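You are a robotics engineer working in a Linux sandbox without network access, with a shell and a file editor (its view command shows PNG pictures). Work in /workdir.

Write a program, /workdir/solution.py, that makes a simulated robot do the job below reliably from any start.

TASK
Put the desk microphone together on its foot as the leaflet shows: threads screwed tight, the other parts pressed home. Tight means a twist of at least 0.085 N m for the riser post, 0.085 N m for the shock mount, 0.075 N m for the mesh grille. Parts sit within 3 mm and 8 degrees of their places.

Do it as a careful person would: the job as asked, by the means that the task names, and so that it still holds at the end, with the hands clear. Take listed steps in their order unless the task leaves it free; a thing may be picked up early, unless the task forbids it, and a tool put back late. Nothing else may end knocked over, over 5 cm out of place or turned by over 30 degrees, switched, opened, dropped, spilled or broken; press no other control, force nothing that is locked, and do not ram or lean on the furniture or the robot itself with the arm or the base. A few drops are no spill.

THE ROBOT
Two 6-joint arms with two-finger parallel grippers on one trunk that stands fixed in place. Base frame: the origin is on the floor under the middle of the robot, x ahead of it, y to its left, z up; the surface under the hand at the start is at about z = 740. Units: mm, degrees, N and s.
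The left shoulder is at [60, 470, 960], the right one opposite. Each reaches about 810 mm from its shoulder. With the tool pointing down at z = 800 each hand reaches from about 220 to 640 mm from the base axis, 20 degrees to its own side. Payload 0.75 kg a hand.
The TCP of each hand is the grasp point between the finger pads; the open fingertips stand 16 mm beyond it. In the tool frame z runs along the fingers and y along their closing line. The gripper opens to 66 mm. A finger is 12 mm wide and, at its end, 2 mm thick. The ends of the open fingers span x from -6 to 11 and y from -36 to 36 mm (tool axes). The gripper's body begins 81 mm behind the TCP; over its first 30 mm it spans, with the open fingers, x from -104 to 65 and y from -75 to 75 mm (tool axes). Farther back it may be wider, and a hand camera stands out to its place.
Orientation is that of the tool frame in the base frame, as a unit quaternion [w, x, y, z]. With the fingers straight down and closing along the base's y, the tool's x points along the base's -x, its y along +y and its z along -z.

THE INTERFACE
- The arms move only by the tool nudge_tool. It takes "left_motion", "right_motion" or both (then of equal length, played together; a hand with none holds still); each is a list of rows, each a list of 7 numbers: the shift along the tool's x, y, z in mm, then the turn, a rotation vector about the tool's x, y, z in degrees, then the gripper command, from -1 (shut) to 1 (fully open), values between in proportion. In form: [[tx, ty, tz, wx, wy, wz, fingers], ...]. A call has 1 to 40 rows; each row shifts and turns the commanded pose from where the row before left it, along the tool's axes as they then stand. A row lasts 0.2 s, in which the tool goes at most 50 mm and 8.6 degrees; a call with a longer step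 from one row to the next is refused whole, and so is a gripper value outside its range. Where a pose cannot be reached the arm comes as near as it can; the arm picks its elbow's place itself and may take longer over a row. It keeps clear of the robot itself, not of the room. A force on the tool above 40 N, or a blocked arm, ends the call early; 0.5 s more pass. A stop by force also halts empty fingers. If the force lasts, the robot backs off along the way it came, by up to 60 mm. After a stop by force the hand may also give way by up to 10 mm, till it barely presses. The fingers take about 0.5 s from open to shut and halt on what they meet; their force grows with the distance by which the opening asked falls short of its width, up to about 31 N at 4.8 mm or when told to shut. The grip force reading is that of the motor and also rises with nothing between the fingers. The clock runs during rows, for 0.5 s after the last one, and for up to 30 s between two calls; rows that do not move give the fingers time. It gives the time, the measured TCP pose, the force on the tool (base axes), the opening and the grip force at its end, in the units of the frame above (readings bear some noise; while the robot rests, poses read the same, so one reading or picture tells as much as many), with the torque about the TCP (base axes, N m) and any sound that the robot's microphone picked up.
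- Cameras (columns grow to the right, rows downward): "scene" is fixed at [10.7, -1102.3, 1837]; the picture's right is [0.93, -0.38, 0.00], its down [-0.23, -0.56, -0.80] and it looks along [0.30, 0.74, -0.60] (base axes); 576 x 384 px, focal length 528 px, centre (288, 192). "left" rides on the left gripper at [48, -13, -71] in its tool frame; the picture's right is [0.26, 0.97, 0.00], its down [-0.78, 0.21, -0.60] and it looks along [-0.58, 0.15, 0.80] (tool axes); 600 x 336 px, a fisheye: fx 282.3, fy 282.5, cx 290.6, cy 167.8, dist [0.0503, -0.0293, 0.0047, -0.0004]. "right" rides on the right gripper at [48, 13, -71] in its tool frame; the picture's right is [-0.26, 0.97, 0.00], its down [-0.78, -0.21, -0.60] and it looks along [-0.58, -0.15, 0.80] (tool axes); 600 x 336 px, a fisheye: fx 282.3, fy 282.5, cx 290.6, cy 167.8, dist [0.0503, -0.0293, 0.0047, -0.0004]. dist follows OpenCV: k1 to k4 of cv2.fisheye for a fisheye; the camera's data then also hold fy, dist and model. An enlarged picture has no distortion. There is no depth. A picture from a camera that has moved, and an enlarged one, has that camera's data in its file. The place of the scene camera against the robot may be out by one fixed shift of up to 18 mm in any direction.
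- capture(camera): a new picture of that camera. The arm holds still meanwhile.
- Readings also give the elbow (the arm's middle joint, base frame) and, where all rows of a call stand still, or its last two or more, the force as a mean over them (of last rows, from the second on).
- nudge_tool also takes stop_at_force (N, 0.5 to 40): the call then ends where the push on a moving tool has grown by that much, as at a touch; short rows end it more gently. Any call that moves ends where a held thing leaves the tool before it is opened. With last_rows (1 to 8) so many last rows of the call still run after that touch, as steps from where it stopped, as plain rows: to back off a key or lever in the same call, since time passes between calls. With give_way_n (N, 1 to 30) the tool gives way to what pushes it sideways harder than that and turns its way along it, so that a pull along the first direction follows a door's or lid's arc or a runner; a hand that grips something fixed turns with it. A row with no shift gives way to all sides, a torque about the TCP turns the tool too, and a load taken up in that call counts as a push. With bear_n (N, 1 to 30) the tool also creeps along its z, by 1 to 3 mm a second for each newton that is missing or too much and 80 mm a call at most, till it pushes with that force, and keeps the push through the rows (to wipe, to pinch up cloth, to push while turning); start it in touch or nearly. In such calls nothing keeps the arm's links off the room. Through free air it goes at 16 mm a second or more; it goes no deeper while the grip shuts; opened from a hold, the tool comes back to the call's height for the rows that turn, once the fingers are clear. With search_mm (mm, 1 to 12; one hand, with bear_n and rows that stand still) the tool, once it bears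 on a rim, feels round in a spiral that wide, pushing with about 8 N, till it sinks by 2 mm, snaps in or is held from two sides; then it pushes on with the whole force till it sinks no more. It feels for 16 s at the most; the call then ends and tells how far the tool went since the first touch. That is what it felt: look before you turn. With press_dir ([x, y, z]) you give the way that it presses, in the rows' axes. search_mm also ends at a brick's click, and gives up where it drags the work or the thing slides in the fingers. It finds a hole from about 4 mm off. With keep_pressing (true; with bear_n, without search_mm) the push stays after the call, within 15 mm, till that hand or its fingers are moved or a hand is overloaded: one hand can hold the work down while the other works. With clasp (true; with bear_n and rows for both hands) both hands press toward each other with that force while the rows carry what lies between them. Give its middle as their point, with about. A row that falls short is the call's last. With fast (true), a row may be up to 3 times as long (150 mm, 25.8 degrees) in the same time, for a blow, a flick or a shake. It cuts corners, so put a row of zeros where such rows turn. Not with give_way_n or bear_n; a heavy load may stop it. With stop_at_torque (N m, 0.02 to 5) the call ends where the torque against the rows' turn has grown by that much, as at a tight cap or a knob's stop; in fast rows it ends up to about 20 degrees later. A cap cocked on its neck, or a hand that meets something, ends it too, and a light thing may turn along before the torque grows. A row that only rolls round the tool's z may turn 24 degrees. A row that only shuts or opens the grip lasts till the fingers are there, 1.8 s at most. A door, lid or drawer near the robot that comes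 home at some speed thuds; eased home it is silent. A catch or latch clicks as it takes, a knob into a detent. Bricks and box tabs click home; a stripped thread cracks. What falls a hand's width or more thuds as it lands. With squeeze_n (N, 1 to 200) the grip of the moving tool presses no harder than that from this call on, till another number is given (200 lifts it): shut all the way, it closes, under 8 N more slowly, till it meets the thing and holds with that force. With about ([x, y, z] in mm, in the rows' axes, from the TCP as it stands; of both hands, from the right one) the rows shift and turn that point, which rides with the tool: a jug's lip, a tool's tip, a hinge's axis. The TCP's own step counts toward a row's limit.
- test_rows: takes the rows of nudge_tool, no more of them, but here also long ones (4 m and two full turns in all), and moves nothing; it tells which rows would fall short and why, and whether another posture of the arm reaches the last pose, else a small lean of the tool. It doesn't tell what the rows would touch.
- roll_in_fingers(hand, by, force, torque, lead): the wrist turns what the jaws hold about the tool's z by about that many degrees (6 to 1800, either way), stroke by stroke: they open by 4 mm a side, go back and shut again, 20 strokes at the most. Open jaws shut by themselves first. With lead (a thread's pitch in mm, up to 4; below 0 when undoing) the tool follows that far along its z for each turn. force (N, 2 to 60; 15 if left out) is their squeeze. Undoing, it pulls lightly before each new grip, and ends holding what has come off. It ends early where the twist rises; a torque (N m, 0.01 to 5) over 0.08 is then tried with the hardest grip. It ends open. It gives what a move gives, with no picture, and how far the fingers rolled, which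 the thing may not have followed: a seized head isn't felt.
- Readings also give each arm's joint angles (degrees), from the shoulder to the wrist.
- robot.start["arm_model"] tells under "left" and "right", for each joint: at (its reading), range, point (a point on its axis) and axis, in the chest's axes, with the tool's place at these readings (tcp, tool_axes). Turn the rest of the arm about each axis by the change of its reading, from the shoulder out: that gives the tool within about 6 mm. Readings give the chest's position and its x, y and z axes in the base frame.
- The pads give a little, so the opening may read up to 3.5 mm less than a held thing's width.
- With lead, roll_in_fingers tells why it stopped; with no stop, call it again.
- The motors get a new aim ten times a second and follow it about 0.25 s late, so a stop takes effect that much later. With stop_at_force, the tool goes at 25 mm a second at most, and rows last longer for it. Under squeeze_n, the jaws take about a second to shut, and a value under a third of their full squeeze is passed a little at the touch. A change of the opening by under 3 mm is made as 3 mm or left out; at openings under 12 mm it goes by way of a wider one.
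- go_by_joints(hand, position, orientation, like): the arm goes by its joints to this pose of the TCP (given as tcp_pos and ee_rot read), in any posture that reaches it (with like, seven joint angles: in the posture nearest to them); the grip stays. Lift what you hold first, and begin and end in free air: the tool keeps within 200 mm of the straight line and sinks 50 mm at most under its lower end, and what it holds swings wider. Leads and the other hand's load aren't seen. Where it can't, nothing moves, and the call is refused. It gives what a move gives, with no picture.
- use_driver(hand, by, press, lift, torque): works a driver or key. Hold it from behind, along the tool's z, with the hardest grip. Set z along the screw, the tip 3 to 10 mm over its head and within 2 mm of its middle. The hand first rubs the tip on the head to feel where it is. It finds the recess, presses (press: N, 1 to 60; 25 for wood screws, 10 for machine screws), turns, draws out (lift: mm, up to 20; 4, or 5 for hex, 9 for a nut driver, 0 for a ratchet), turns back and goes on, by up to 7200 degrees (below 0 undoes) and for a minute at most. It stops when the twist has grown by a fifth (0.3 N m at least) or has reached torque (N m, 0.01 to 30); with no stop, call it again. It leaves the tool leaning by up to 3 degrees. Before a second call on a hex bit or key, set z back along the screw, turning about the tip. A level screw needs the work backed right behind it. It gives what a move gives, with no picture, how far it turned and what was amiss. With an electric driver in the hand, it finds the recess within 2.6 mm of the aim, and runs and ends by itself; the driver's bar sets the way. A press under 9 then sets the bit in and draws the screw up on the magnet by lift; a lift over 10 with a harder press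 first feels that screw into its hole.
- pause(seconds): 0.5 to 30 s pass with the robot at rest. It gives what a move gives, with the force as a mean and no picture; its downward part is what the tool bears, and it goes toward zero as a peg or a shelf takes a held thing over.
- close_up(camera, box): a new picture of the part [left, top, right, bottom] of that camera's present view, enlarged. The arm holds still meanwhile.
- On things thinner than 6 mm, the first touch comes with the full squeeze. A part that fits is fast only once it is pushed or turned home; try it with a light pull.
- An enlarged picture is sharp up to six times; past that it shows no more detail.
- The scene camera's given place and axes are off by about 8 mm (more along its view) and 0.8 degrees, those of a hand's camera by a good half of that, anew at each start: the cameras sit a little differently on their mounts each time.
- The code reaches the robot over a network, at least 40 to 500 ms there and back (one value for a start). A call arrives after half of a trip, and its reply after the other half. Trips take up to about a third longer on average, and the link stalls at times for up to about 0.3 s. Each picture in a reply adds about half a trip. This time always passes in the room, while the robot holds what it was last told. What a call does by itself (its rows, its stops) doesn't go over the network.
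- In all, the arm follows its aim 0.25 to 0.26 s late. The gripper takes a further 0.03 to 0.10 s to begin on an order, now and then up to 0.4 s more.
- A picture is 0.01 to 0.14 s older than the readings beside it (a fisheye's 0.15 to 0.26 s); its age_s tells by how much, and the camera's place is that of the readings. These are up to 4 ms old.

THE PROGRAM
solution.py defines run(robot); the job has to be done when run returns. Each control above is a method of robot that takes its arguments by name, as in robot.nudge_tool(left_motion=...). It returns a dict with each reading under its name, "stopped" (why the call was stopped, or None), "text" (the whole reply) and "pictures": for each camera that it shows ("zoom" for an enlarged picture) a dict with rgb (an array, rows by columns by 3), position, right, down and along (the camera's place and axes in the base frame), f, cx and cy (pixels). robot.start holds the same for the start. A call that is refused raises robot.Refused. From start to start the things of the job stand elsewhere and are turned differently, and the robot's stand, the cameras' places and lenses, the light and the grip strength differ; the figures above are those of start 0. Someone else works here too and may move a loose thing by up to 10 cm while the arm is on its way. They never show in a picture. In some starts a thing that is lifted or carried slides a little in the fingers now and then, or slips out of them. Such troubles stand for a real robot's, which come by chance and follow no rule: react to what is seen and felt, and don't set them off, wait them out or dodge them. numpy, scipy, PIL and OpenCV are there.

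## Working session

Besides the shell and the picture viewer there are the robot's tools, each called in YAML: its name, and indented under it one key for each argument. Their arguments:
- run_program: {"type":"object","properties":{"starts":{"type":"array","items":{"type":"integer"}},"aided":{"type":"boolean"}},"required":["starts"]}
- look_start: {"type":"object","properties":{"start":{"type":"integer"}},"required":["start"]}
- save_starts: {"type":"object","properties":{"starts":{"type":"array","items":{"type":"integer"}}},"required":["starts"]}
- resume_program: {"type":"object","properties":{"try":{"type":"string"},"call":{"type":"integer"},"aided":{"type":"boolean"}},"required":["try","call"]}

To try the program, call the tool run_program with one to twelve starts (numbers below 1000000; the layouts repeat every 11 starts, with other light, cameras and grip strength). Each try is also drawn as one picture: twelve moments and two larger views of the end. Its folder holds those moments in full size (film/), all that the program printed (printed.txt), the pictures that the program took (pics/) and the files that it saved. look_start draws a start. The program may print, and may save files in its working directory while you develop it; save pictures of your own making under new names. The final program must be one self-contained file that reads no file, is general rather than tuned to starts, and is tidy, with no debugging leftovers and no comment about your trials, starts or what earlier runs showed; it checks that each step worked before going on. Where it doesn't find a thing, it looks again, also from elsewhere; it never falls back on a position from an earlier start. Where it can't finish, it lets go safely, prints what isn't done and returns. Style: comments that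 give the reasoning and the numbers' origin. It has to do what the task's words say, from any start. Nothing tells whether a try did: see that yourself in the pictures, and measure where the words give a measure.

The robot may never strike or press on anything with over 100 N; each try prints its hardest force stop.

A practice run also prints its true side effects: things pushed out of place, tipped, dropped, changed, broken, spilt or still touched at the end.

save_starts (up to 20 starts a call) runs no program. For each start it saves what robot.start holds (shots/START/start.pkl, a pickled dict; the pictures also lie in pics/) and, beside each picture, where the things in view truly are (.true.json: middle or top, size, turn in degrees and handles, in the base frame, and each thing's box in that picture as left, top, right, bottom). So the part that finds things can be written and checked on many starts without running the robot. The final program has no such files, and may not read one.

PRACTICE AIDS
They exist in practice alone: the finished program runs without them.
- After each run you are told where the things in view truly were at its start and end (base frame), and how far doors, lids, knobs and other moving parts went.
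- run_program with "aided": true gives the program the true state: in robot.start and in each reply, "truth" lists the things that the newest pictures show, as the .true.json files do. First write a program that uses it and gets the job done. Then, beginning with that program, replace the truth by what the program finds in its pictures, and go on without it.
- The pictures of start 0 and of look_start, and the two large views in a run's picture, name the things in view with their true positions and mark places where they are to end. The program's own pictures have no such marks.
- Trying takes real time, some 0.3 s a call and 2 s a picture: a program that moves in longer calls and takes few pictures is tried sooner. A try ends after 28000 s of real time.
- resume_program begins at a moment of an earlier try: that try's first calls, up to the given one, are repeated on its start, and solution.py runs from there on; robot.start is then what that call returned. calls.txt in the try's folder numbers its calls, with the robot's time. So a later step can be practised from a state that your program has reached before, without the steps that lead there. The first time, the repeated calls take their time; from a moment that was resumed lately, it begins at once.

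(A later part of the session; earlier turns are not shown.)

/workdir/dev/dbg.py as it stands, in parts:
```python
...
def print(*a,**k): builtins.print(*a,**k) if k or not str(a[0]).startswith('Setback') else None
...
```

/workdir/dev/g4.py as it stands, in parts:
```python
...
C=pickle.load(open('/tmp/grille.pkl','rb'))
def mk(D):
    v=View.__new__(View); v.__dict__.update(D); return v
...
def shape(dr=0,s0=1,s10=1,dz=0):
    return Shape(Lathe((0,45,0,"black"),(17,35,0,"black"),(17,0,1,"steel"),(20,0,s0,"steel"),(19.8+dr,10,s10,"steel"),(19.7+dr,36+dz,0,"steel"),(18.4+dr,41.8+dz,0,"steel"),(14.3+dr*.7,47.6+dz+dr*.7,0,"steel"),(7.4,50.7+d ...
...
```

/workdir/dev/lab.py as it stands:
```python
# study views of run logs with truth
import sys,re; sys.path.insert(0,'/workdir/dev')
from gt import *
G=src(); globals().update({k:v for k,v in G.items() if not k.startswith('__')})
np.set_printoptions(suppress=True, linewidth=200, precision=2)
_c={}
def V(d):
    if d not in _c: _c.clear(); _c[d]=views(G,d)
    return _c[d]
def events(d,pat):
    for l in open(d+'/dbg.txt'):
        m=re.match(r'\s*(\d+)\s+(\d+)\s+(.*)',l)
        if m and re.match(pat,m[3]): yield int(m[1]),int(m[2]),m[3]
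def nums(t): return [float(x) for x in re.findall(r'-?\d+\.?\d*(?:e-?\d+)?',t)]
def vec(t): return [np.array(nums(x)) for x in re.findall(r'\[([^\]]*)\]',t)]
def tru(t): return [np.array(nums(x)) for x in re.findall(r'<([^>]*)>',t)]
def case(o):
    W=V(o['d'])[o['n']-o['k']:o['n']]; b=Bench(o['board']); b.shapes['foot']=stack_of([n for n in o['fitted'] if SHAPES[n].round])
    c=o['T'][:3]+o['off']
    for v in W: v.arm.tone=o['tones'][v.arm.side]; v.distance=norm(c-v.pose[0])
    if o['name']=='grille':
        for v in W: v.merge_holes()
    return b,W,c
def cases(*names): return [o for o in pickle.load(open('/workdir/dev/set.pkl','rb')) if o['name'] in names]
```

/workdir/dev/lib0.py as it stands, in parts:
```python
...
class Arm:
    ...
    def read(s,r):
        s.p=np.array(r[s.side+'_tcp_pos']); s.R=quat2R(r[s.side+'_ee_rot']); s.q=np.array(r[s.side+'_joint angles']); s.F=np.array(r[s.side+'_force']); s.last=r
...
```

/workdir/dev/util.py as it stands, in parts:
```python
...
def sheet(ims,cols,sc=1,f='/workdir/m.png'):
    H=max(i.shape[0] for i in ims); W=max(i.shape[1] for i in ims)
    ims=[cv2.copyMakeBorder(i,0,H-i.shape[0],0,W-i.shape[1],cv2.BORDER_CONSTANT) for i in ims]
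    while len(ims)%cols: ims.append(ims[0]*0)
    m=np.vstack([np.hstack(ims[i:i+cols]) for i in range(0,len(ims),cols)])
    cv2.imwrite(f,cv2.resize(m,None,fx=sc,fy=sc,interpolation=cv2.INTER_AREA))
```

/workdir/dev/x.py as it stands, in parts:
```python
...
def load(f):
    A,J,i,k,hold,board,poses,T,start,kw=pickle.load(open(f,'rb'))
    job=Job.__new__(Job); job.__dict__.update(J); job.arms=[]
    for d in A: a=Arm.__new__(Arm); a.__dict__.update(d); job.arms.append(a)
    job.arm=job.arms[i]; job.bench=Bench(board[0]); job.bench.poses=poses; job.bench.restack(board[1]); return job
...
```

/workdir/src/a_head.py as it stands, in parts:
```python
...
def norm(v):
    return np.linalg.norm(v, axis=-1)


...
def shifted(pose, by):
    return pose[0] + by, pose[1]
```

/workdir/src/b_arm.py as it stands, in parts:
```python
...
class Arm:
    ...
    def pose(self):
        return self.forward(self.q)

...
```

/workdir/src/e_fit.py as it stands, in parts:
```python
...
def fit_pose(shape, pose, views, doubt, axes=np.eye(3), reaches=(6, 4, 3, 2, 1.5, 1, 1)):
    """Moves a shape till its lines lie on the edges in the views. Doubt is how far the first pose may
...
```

View /workdir/m.png

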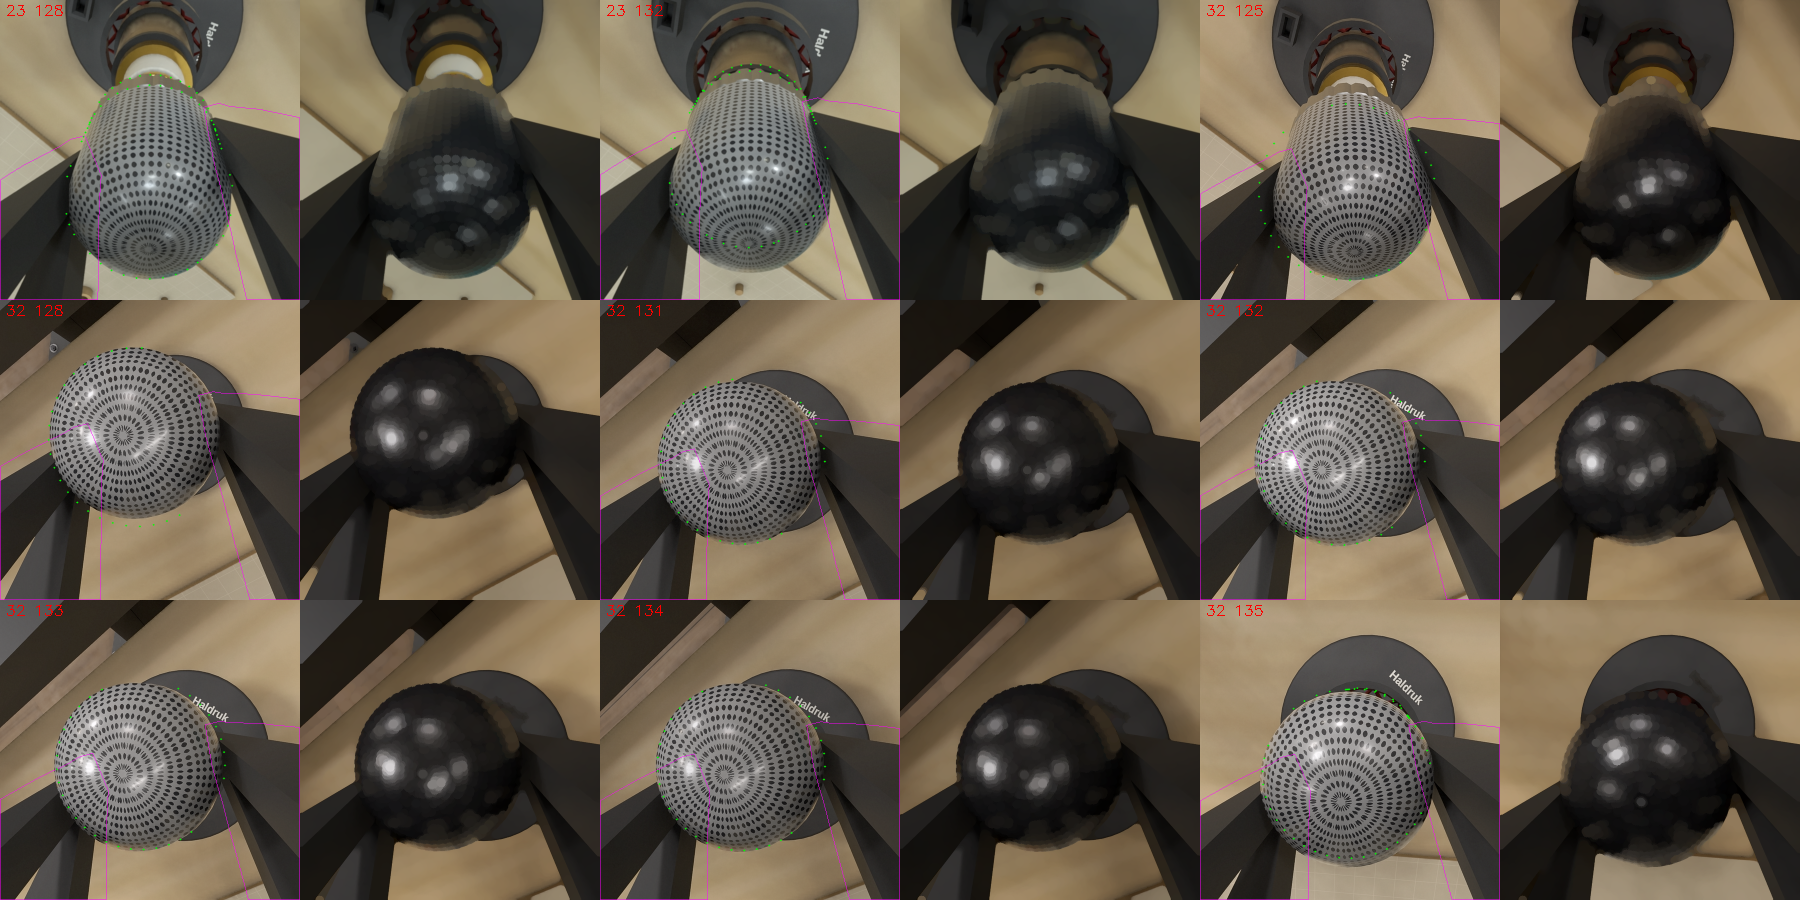

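```bash
cd /workdir; cat > dev/g7.py <<'E'
exec(open('/workdir/dev/g4.py').read().split("if __name__")[0])
def merge(v,k,blur,op=None):
    size=int(k*v.f/v.distance)*2+1; v.blur=(None,None); K=cv2.getStructuringElement(cv2.MORPH_ELLIPSE,(size,size))
    b=cv2.GaussianBlur(v.rgb,(blur,blur),0)
    o,c=(cv2.morphologyEx(b,m,K) for m in (cv2.MORPH_OPEN,cv2.MORPH_CLOSE))
    v.plain=np.dstack([o[...,0],c[...,1],o[...,2]])
def test(tag,sh,k=1.3,blur=3,reaches=(6,4,3,2,1.5,1,1)):
    o={0:[],1:[]}; bad=[]; dv=[]
    for d,P,Ds in C:
        v=mk(Ds[0]); merge(v,k,blur)
        p,s=fit_pose(sh,P,[v],(4,4,1.5,1,1,3),reaches=reaches); o[int(P[1][2,2]>0.9)].append(s); dv.append(norm(p[0]-P[0]))
        for w in (v.pose[1][:,0]*22,-v.pose[1][:,1]*25): bad.append(fit_pose(sh,shifted(P,w),[v],(4,4,1.5,1,1,3),reaches=reaches)[1])
    print(tag,'lying %.2f %.2f'%(np.mean(o[0]),np.min(o[0])),'standing %.2f %.2f'%(np.mean(o[1]),np.min(o[1])),'bad %.2f %.2f %.2f'%(np.mean(bad),np.percentile(bad,90),np.max(bad)),'dev %.2f'%np.mean(dv),flush=True)
if __name__=='__main__':
  for dr in (0,-0.4):
    for blur in (1,3):
      for r in ((6,4,3,2,1.5,1,1),(6,4,3,2,1.5,1.5)): test(f'{dr} {blur} {r}',shape(dr),blur=blur,reaches=r)
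  H=pickle.load(open('/tmp/gh.pkl','rb')); ims=[]
  for d,n,tool,vs,D in H[::8]: v=mk(D); merge(v,1.3,1); ims.append(cv2.resize(np.ascontiguousarray(v.plain[...,::-1]),(300,300),interpolation=cv2.INTER_AREA))
  for d,P,Ds in C[::9]: v=mk(Ds[0]); merge(v,1.3,1); ims.append(cv2.resize(np.ascontiguousarray(v.plain[...,::-1]),(300,300),interpolation=cv2.INTER_AREA))
  sheet(ims,6)
E
python3 dev/g7.py
```

```text
0 1 (6, 4, 3, 2, 1.5, 1, 1) lying 0.50 0.27 standing 0.43 0.30 bad 0.09 0.16 0.34 dev 0.83
0 1 (6, 4, 3, 2, 1.5, 1.5) lying 0.57 0.35 standing 0.46 0.34 bad 0.11 0.18 0.36 dev 0.85
0 3 (6, 4, 3, 2, 1.5, 1, 1) lying 0.41 0.23 standing 0.35 0.27 bad 0.09 0.15 0.32 dev 0.69
0 3 (6, 4, 3, 2, 1.5, 1.5) lying 0.48 0.30 standing 0.38 0.30 bad 0.10 0.17 0.34 dev 0.74
-0.4 1 (6, 4, 3, 2, 1.5, 1, 1) lying 0.51 0.34 standing 0.43 0.35 bad 0.09 0.14 0.32 dev 0.78
-0.4 1 (6, 4, 3, 2, 1.5, 1.5) lying 0.59 0.41 standing 0.49 0.42 bad 0.10 0.17 0.35 dev 0.77
-0.4 3 (6, 4, 3, 2, 1.5, 1, 1) lying 0.45 0.31 standing 0.35 0.30 bad 0.08 0.13 0.30 dev 0.69
-0.4 3 (6, 4, 3, 2, 1.5, 1.5) lying 0.52 0.38 standing 0.41 0.36 bad 0.09 0.15 0.33 dev 0.71
```

View /workdir/m.png

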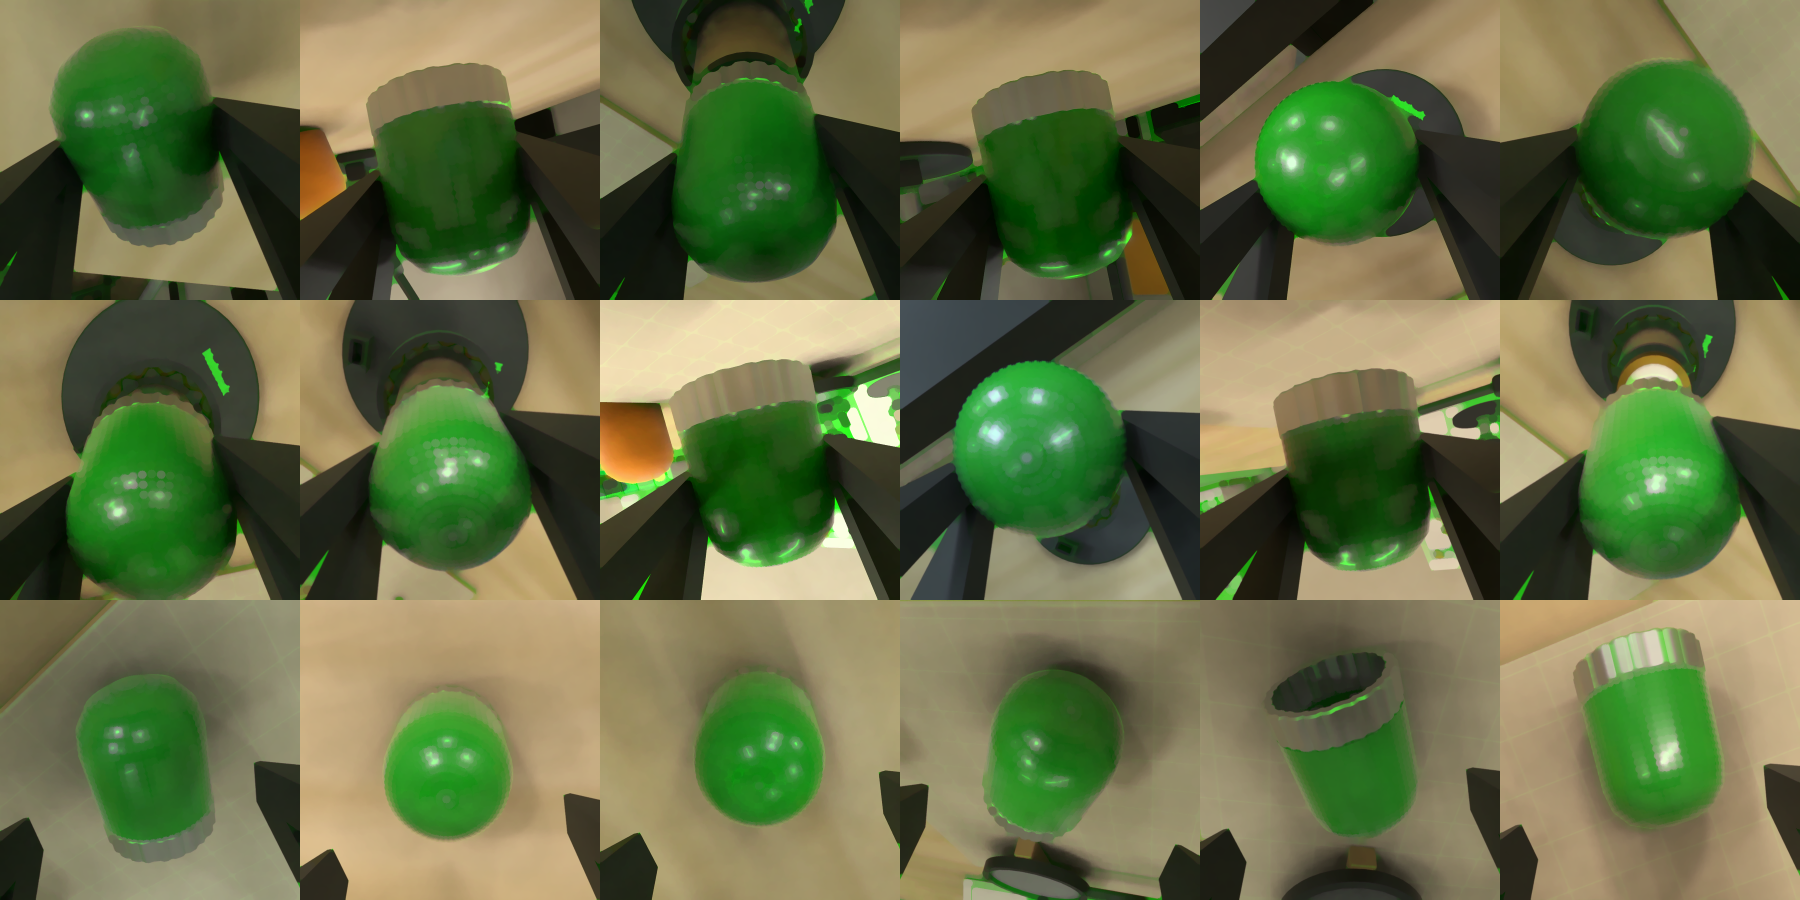

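```bash
cd /workdir && ls src dev && wc -l src/*.py && cat build.sh && cat src/a_head.py src/b_arm.py
```

```text
dev:
cached.py
dbg.py
e1.py
e2.py
e3.py
e4.py
e5.py
e6.py
e7.py
e8.py
ed.py
fake.py
full.py
g1.py
g2.py
g3.py
g4.py
g5.py
g6.py
g7.py
grid0.py
gt.pkl
gt.py
kin0.py
lab.py
lib0.py
log.py
m1.py
m2.py
m3.py
m4.py
mkset.py
only_filter.py
set.pkl
sol_026.py
src_ctx3
t3.py
t4.py
t5.py
t6.py
t7.py
t8.py
ts.py
ts2.py
ts3.py
ts4.py
ts5.py
util.py
x.py
x13.py

src:
a_head.py
b_arm.py
c_board.py
d_shapes.py
e_fit.py
f_parts.py
g_search.py
h_plan.py
i_eyes.py
j_job.py
    91 src/a_head.py
   302 src/b_arm.py
   269 src/c_board.py
   163 src/d_shapes.py
    64 src/e_fit.py
    69 src/f_parts.py
   195 src/g_search.py
   277 src/h_plan.py
   179 src/i_eyes.py
   479 src/j_job.py
  2088 total
#!/bin/bash
# build.sh dev-files...
cd /workdir; for f in src/*.py "$@"; do cat $f; echo; echo; done > solution.py; python3 -m py_compile solution.py
"""Puts the desk microphone together on its foot.

Units are mm, degrees, N and s. Poses are (position, rotation matrix) in the base frame.
"""
import collections
import contextlib
import copy
import functools
import itertools

import cv2
import numpy as np
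from scipy import ndimage
from scipy.optimize import least_squares
from scipy.spatial.transform import Rotation

X, Y, UP = np.eye(3)
TOOL_DOWN = np.diag([-1.0, 1.0, -1.0])
TABLE_Z = 740.0                    # given; the calibration ties the hands to it through the board


class Trouble(Exception):
    """A step did not work out; it may be tried again after a new look."""


def norm(v):
    return np.linalg.norm(v, axis=-1)


def unit(v):
    v = np.asarray(v, float)
    return v / np.maximum(norm(v), 1e-9)[..., None]


def turn(vector):
    """Rotation matrix of a rotation vector in degrees."""
    x, y, z = np.radians(vector)
    a = np.sqrt(x * x + y * y + z * z) + 1e-12
    K = np.array([[0, -z, y], [z, 0, -x], [-y, x, 0]]) / a
    return np.eye(3) + np.sin(a) * K + (1 - np.cos(a)) * K @ K


def turn_of(R):
    return np.degrees(Rotation.from_matrix(R).as_rotvec())


def about_y(degrees):
    c, s = np.cos(np.radians(degrees)), np.sin(np.radians(degrees))
    return np.array([[c, 0, s], [0, 1, 0], [-s, 0, c]])


def about_z(degrees):
    c, s = np.cos(np.radians(degrees)), np.sin(np.radians(degrees))
    return np.array([[c, -s, 0], [s, c, 0], [0, 0, 1]])


def angle_between(a, b):
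    return np.degrees(np.arccos(np.clip(unit(a) @ unit(b), -1, 1)))


def bearing(v):
    return np.degrees(np.arctan2(v[1], v[0]))


def swing(a, b):
    """The shortest rotation that takes direction a to direction b."""
    axis = np.cross(a, b)
    if norm(axis) < 1e-9:
        axis = np.cross(a, X if abs(a[0]) < 0.9 else Y)
    return turn(unit(axis) * angle_between(a, b))


def frame(z, y):
    """Axes with this z and with y as near to the given one as may be."""
    z = unit(z)
    y = unit(y - z * (y @ z))
    return np.stack([np.cross(y, z), y, z], 1)


def compose(a, b):
    return a[0] + a[1] @ b[0], a[1] @ b[1]


def inverse(a):
    return -a[1].T @ a[0], a[1].T


def shifted(pose, by):
    return pose[0] + by, pose[1]


# ---------------------------------------------------------------------------------------------
# The arms
# ---------------------------------------------------------------------------------------------

# Link lengths and joint ranges as robot.start["arm_model"] gives them, less its idle third joint.
UPPER_ARM = np.array([59.55, 0.0, 300.0])
FOREARM, HAND = 300.0, 199.7
# The wrist is kept bent one way: then each pose has one posture, and no path makes the wrist flip.
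JOINT_LOW = np.array([-175.0, -104, 2, -175, 4, -175])
JOINT_HIGH = np.array([175.0, 70, 178, 175, 120, 175])
STRAIGHT_ELBOW = 11.2              # the elbow's reading with the arm at full stretch

# How the soft joints behave, measured on this kind of arm: a joint moves only once its aim is
# FRICTION degrees ahead, and it yields by GIVE degrees for each N m that weight or a push puts on it.
FRICTION = np.array([0.17, 1.12, 0.22, 0.12, 0.2, 0.25])
GIVE = np.array([0.15, 0.16, 0.09, 0.9, 0.7, 0.9])
LINK_WEIGHTS = np.array([9.3, 3.8, 4.8, 8.3])      # N: upper arm, forearm, wrist, gripper

OPEN = 66.0                        # widest opening of the fingers

# A finger, measured with the other hand's camera: at each z of the tool, its span in x, and how
# far its inner and outer faces lie outside the pad.
FINGER = np.array([(16, -3, 9, 0, 2), (0, -7, 13, 0, 9), (-20, -14, 17, 0, 17), (-40, -21, 24, 0, 24),
                   (-58, -27, 35, 6, 28), (-80, -22, 24, 8, 28)], float)


def fingers(opening, grown=0.0):
    """Points on the edges of the two fingers in the tool frame, closer together toward the tips."""
    z = np.array([16, 12, 8, 4, 0, -5, -10, -16, -23, -31, -40, -49, -58, -69, -80.0])
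    low, high, inner, outer = (np.interp(-z, -FINGER[:, 0], column) for column in FINGER[:, 1:].T)
    one = np.array([np.stack([x, opening / 2 + y, z + grown * (z == 16)], 1)
                    for x in (low - grown, (low + high) / 2, high + grown) for y in (inner - grown, outer + grown)])
    return one, one * [1, -1, 1]


class Arm:
    """One arm, moved in true coordinates: its readings are corrected by calibrated offsets,
    and its aims lead the wanted path by the joints' sag and friction."""

    def __init__(self, robot, side):
        self.robot, self.side = robot, side
        self.sign = 1 if side == "right" else -1
        model = robot.start["arm_model"][side]
        self.shoulder = np.add(model["point"][1], np.round(robot.start["chest position"]))
        self.offset = np.zeros(6)          # true joint angles less their readings
        self.shift = np.zeros(3)           # true shoulder less the given one
        picture = robot.start["pictures"][side]
        self.given_mount = compose(inverse(self.forward(np.delete(model["at"], 2), given=True)),
                                   camera_pose(picture))
        self.mount = self.given_mount      # the camera in the tool frame
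        self.lean = np.zeros(6)            # which way each joint last strained against its friction
        self.trim = np.zeros(6)            # what the model of sag and friction leaves unexplained
        self.held = None                   # name of the part in the fingers, and its pose in the tool frame
        self.opening = OPEN
        self.aim = None                    # the commanded pose
        self.aim_guessed = False
        self.events = ""                   # sounds and stops since this was last cleared
        self.take(robot.start)

    def chain(self, q, given=False):
        """Tool pose, and a point on and the direction of each joint's axis."""
        s = self.sign
        shoulder = self.shoulder if given else self.shoulder + self.shift
        waist = about_z(s * q[0])
        upper = waist @ about_y(q[1])
        elbow = shoulder + upper @ UPPER_ARM
        fore = upper @ about_y(q[2])
        wrist = elbow + FOREARM * fore[:, 2]
        rolled = fore @ about_z(s * q[3])
        R = rolled @ about_y(q[4]) @ about_z(s * q[5])
        points = np.array([shoulder, shoulder, elbow, wrist, wrist, wrist])
        axes = np.array([s * UP, waist[:, 1], waist[:, 1], s * fore[:, 2], rolled[:, 1], s * R[:, 2]])
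        return (wrist + HAND * R[:, 2], R), points, axes

    def forward(self, q, given=False):
        return self.chain(q, given)[0]

    def jacobian(self, q, point=(0, 0, 0)):
        """Shift of a point of the tool (mm) and turn of the tool (degrees) per degree of each joint."""
        (p, R), points, axes = self.chain(q)
        return np.vstack([np.radians(np.cross(axes, p + R @ point - points)).T, axes.T])

    def posture(self, pose, spare=4.0):
        """The true joint angles, elbow up, that reach a pose clear of the joints' ends, or None."""
        p, R = pose
        wrist = p - HAND * R[:, 2] - self.shoulder - self.shift
        a, d = norm(UPPER_ARM), norm(wrist)
        if not 150 < d < a + FOREARM - 2.5:      # the last 2.5 mm of stretch take 10 degrees of elbow
            return None
        heading = bearing(wrist)
        slope = np.degrees(np.arctan2(norm(wrist[:2]), wrist[2]))
        upper = slope - np.degrees(np.arccos((a * a + d * d - FOREARM ** 2) / (2 * a * d)))
        fore = slope + np.degrees(np.arccos((FOREARM ** 2 + d * d - a * a) / (2 * FOREARM * d)))
        M = (about_z(heading) @ about_y(fore)).T @ R
        q = np.array([self.sign * heading, upper - STRAIGHT_ELBOW, fore - upper + STRAIGHT_ELBOW,
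                      self.sign * bearing(M[:, 2]), np.degrees(np.arccos(np.clip(M[2, 2], -1, 1))),
                      self.sign * bearing([-M[2, 0], M[2, 1]])])
        spare = spare * np.array([1, 0.15, 1, 1, 0.6, 1])      # the far parts need all of the shoulder's range
        return q if np.all((q - self.offset > JOINT_LOW + spare) & (q - self.offset < JOINT_HIGH - spare)) else None

    def read_joints(self, q, pose):
        """Joint readings are rounded to 0.1 degrees; the pose read with them sharpens them."""
        p, R = self.forward(q, given=True)
        weight = np.r_[[1 / 0.06] * 3, [1 / 0.05] * 3]
        A = np.vstack([self.jacobian(q) * weight[:, None], np.eye(6) / 0.05])
        b = np.r_[np.r_[pose[0] - p, turn_of(pose[1] @ R.T)] * weight, np.zeros(6)]
        return q + np.linalg.lstsq(A, b, rcond=None)[0]

    def take(self, reply):
        """Keeps the readings of a reply."""
        get = lambda name: reply[f"{self.side}_{name}"]
        w, x, y, z = get("ee_rot")
        pose = np.array(get("tcp_pos")), Rotation.from_quat([x, y, z, w]).as_matrix()
        self.reading = self.read_joints(np.delete(get("joint angles"), 2), pose)
        self.force = np.array(reply.get(f"{self.side}_mean force", get("force")))
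        self.torque = pose[1][:, 2] @ get("ft_torque")      # about the tool's z
        self.width = get("gripper_width")
        self.events += f"{reply.get('heard') or ''} {reply.get('stopped') or ''} "
        return reply

    @property
    def q(self):
        return self.reading + self.offset

    @property
    def pose(self):
        return self.forward(self.q)

    @property
    def grip_command(self):
        return 2 * self.opening / OPEN - 1

    def aim_for(self, q, push=(0, 0, 0)):
        """The commanded pose that brings the joints to q, or holds them there pushing with a force."""
        (p, R), points, axes = self.chain(q)
        shoulder, elbow, wrist = points[1:4]
        places = np.array([0.3 * shoulder + 0.7 * elbow, 0.65 * elbow + 0.35 * wrist,
                           0.13 * elbow + 0.87 * wrist, wrist + R @ [-12, 0, 73], p])
        forces = np.vstack([LINK_WEIGHTS[:, None] * UP, push])
        torque = [axes[j] @ np.cross(places[first:] - points[j], forces[first:]).sum(0) / 1000
                  for j, first in enumerate((0, 0, 1, 2, 3, 3))]
        aim = q - self.offset + GIVE * torque + FRICTION * self.lean + self.trim
        aim[2] = max(aim[2], STRAIGHT_ELBOW + 4)
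        return self.forward(aim, given=True)

    def send(self, aims, **options):
        """Plays commanded poses, one a row, and more rows where a step would be too long."""
        rows = []
        for p, R in aims:
            spin = turn_of(self.aim[1].T @ R)
            n = int(max(norm(p - self.aim[0]) / 48, norm(spin) / 8.4)) + 1
            for k in range(n):
                axes = self.aim[1] @ turn(spin * k / n)
                rows.append([float(v) for v in (*axes.T @ (p - self.aim[0]) / n, *spin / n, self.grip_command)])
            self.aim = p, R
        for first in range(0, len(rows), 40):
            reply = self.take(self.robot.nudge_tool(**{f"{self.side}_motion": rows[first:first + 40]}, **options))
            if reply["stopped"] or "out of reach" in reply["text"]:
                self.lose_aim()
                raise Trouble(f"the {self.side} arm was stopped: {reply['stopped'] or 'out of reach'}")
        return reply

    def lose_aim(self):
        """After a stop or a built-in motion the robot aims to hold the arm where it stands. That aim is
        known to a degree or two, which will do nearby but would grow to centimetres along a long way."""
        self.lean, self.trim = np.zeros(6), np.zeros(6)
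        self.aim, self.aim_guessed = self.aim_for(self.q), True

    def follow(self, path, free=True, rest=1, push=(0, 0, 0)):
        """Follows true joint angles, one set a row. In free air what is missed at the end trims
        later aims; in touch with something it must not, or the push would build up."""
        aims, last = [], self.q
        for i, q in enumerate(path):
            lean = np.where(np.abs(q - last) > 0.035, np.sign(q - last), self.lean)
            if i == 0 and np.any(lean != self.lean):
                self.lean = lean                  # a row of its own takes up the friction
                aims.append(self.aim_for(last, push))
            self.lean = lean
            self.trim *= np.exp(-np.abs(q - last) / 20)      # a trim holds only nearby
            aims.append(self.aim_for(q, push))
            last = q
        reply = self.send(aims + aims[-1:] * rest)
        if free:
            self.trim = np.clip(self.trim + 0.6 * (last - self.q), -1.5, 1.5)      # the rest is chance
        return reply

    def along(self, poses, q):
        """Joint angles that lead on from q through some poses, as far as they can be followed."""
        path = [q]
        for pose in poses:
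            q = self.posture(pose)
            if q is None or np.abs(q - path[-1]).max() > 20:
                break
            path.append(q)
        return path[1:]

    def line(self, goal, step=20.0, start=None):
        """Joint angles along a straight line to a pose, or None where it can't be followed."""
        q = self.q if start is None else start
        p, R = self.forward(q)
        spin = turn_of(R.T @ goal[1])
        n = int(max(norm(goal[0] - p) / step, norm(spin) / 6)) + 1
        path = self.along([(p + k * (goal[0] - p), R @ turn(k * spin)) for k in np.arange(1, n + 1) / n], q)
        return path if len(path) == n else None

    def move(self, goal, step=20.0, **options):
        path = self.line(goal, step)
        if path is None:
            raise Trouble(f"the {self.side} arm can't go straight to {goal[0].round()}")
        return self.follow(path, **options)

    def settle(self, goal, point=(0, 0, 0), within=1.0, tries=8):
        """Brings a point of the tool to where it would be at the goal, level more exactly than in
        height. Elbow and wrist move in jerks of 1 to 3 mm, so it takes some tries to land near."""
        wanted = self.posture(goal)
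        for _ in range(tries):
            p, R = self.pose
            miss = goal[0] + goal[1] @ point - p - R @ point
            if wanted is None or norm(miss[:2]) < within and abs(miss[2]) < 2 * within and norm(turn_of(goal[1] @ R.T)) < 1.5:
                break
            step = wanted - self.q
            step[np.abs(step) < [0, 0.15, 0, 0.5, 0.5, 0.7]] = 0      # near enough, if the others make up for it
            J = self.jacobian(self.q, point)[:2]
            step[[0, 2]] += np.linalg.solve(J[:, [0, 2]].T @ J[:, [0, 2]] + np.eye(2), J[:, [0, 2]].T @ (miss[:2] - J @ step))
            self.follow([self.q + step])
        p, R = self.pose
        return goal[0] + goal[1] @ point - p - R @ point

    def jump(self, q):
        """Goes by the joints through free air, which also fixes the commanded pose anew."""
        self.lean, self.trim = np.sign(np.round(q - self.q)), np.zeros(6)
        p, R = self.aim_for(q)
        x, y, z, w = Rotation.from_matrix(R).as_quat()
        try:
            reply = self.robot.go_by_joints(hand=self.side, position=p.tolist(),
                                            orientation=[float(v) for v in (w, x, y, z)],
                                            like=np.insert(q - self.offset, 2, 0).tolist())
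        except self.robot.Refused as refusal:
            raise Trouble(f"the {self.side} arm can't change its posture: {refusal}")
        self.aim, self.aim_guessed = (p, R), False
        if self.take(reply)["stopped"]:
            self.lose_aim()
            raise Trouble(f"the {self.side} arm was stopped: {reply['stopped']}")

    def relax(self):
        """Takes the strain out of the arm, so that it doesn't spring when the fingers let go."""
        try:
            self.jump(self.q)
        except Trouble:
            self.send([self.aim_for(self.q)])

    def twist(self, point, degrees, push=0.0, lead=0.0, **options):
        """Turns the tool about the line along its z through a point of it, sinking by a thread's lead.
        The last joint turns it; the first, fourth and fifth keep that line where it is."""
        start, (p, R) = self.q, self.pose
        fixed = p + R @ point
        self.lean, self.trim = np.zeros(6), np.zeros(6)
        aims = []
        for done in np.linspace(0, degrees, int(abs(degrees) / 8.3) + 2):
            q = start + self.sign * done * np.eye(6)[5]
            p, R = self.forward(q)
            J = self.jacobian(q, point)[:, [0, 3, 4]]
            A = np.vstack([J[:2], J[3:5], 0.3 * np.eye(3)])
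            q[[0, 3, 4]] += np.linalg.lstsq(A, np.r_[(fixed - p - R @ point)[:2], np.zeros(5)], rcond=None)[0]
            aims.append(shifted(self.aim_for(q, -push * UP), -lead * done / 360 * UP))
        if norm(aims[0][0] - self.aim[0]) > 1:      # a call of its own, or taking up the push reads as a torque
            self.send(aims[:1])
        self.send(aims[1:], **options)

    def feel_for_hole(self):
        """Lets the robot rub the held part round on a rim till it sinks."""
        down = [float(v) for v in self.pose[1].T @ -UP]
        self.take(self.robot.nudge_tool(**{f"{self.side}_motion": [[0, 0, 0, 0, 0, 0, self.grip_command]] * 3},
                                        bear_n=8, search_mm=4, press_dir=down))
        self.lose_aim()
        self.relax()

    def wait(self, rows=2):
        return self.send([self.aim] * rows)

    def grip(self, opening, **options):
        self.opening = float(np.clip(opening, 0, OPEN))
        self.send([self.aim] * 3, **options)
        return self.width

    def look(self, at=None, radius=60.0):
        """An enlarged picture, of what lies within a radius of a point or else of the view's middle."""
        box = [132, 0, 468, 336]
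        if at is not None:
            lens = self.robot.start["pictures"][self.side]
            p, R = compose(self.pose, self.mount)
            ray = R.T @ (at - p)
            off_axis = np.radians(angle_between(ray, UP))      # near enough the fisheye's image height
            middle = [lens["cx"], lens["cy"]] + lens["f"] * off_axis * unit(ray[:2])
            half = np.clip(lens["f"] * np.arctan(radius / norm(ray)), 45, 168)
            u, v = np.clip(middle, half, [600 - half, 336 - half])
            box = [int(u - half), int(v - half), int(u + half), int(v + half)]
        picture = self.robot.close_up(camera=self.side, box=box)["pictures"]["zoom"]
        self.reading = self.read_joints(self.reading, compose(camera_pose(picture), inverse(self.given_mount)))
        return View(picture, compose(self.pose, self.mount), self)
```

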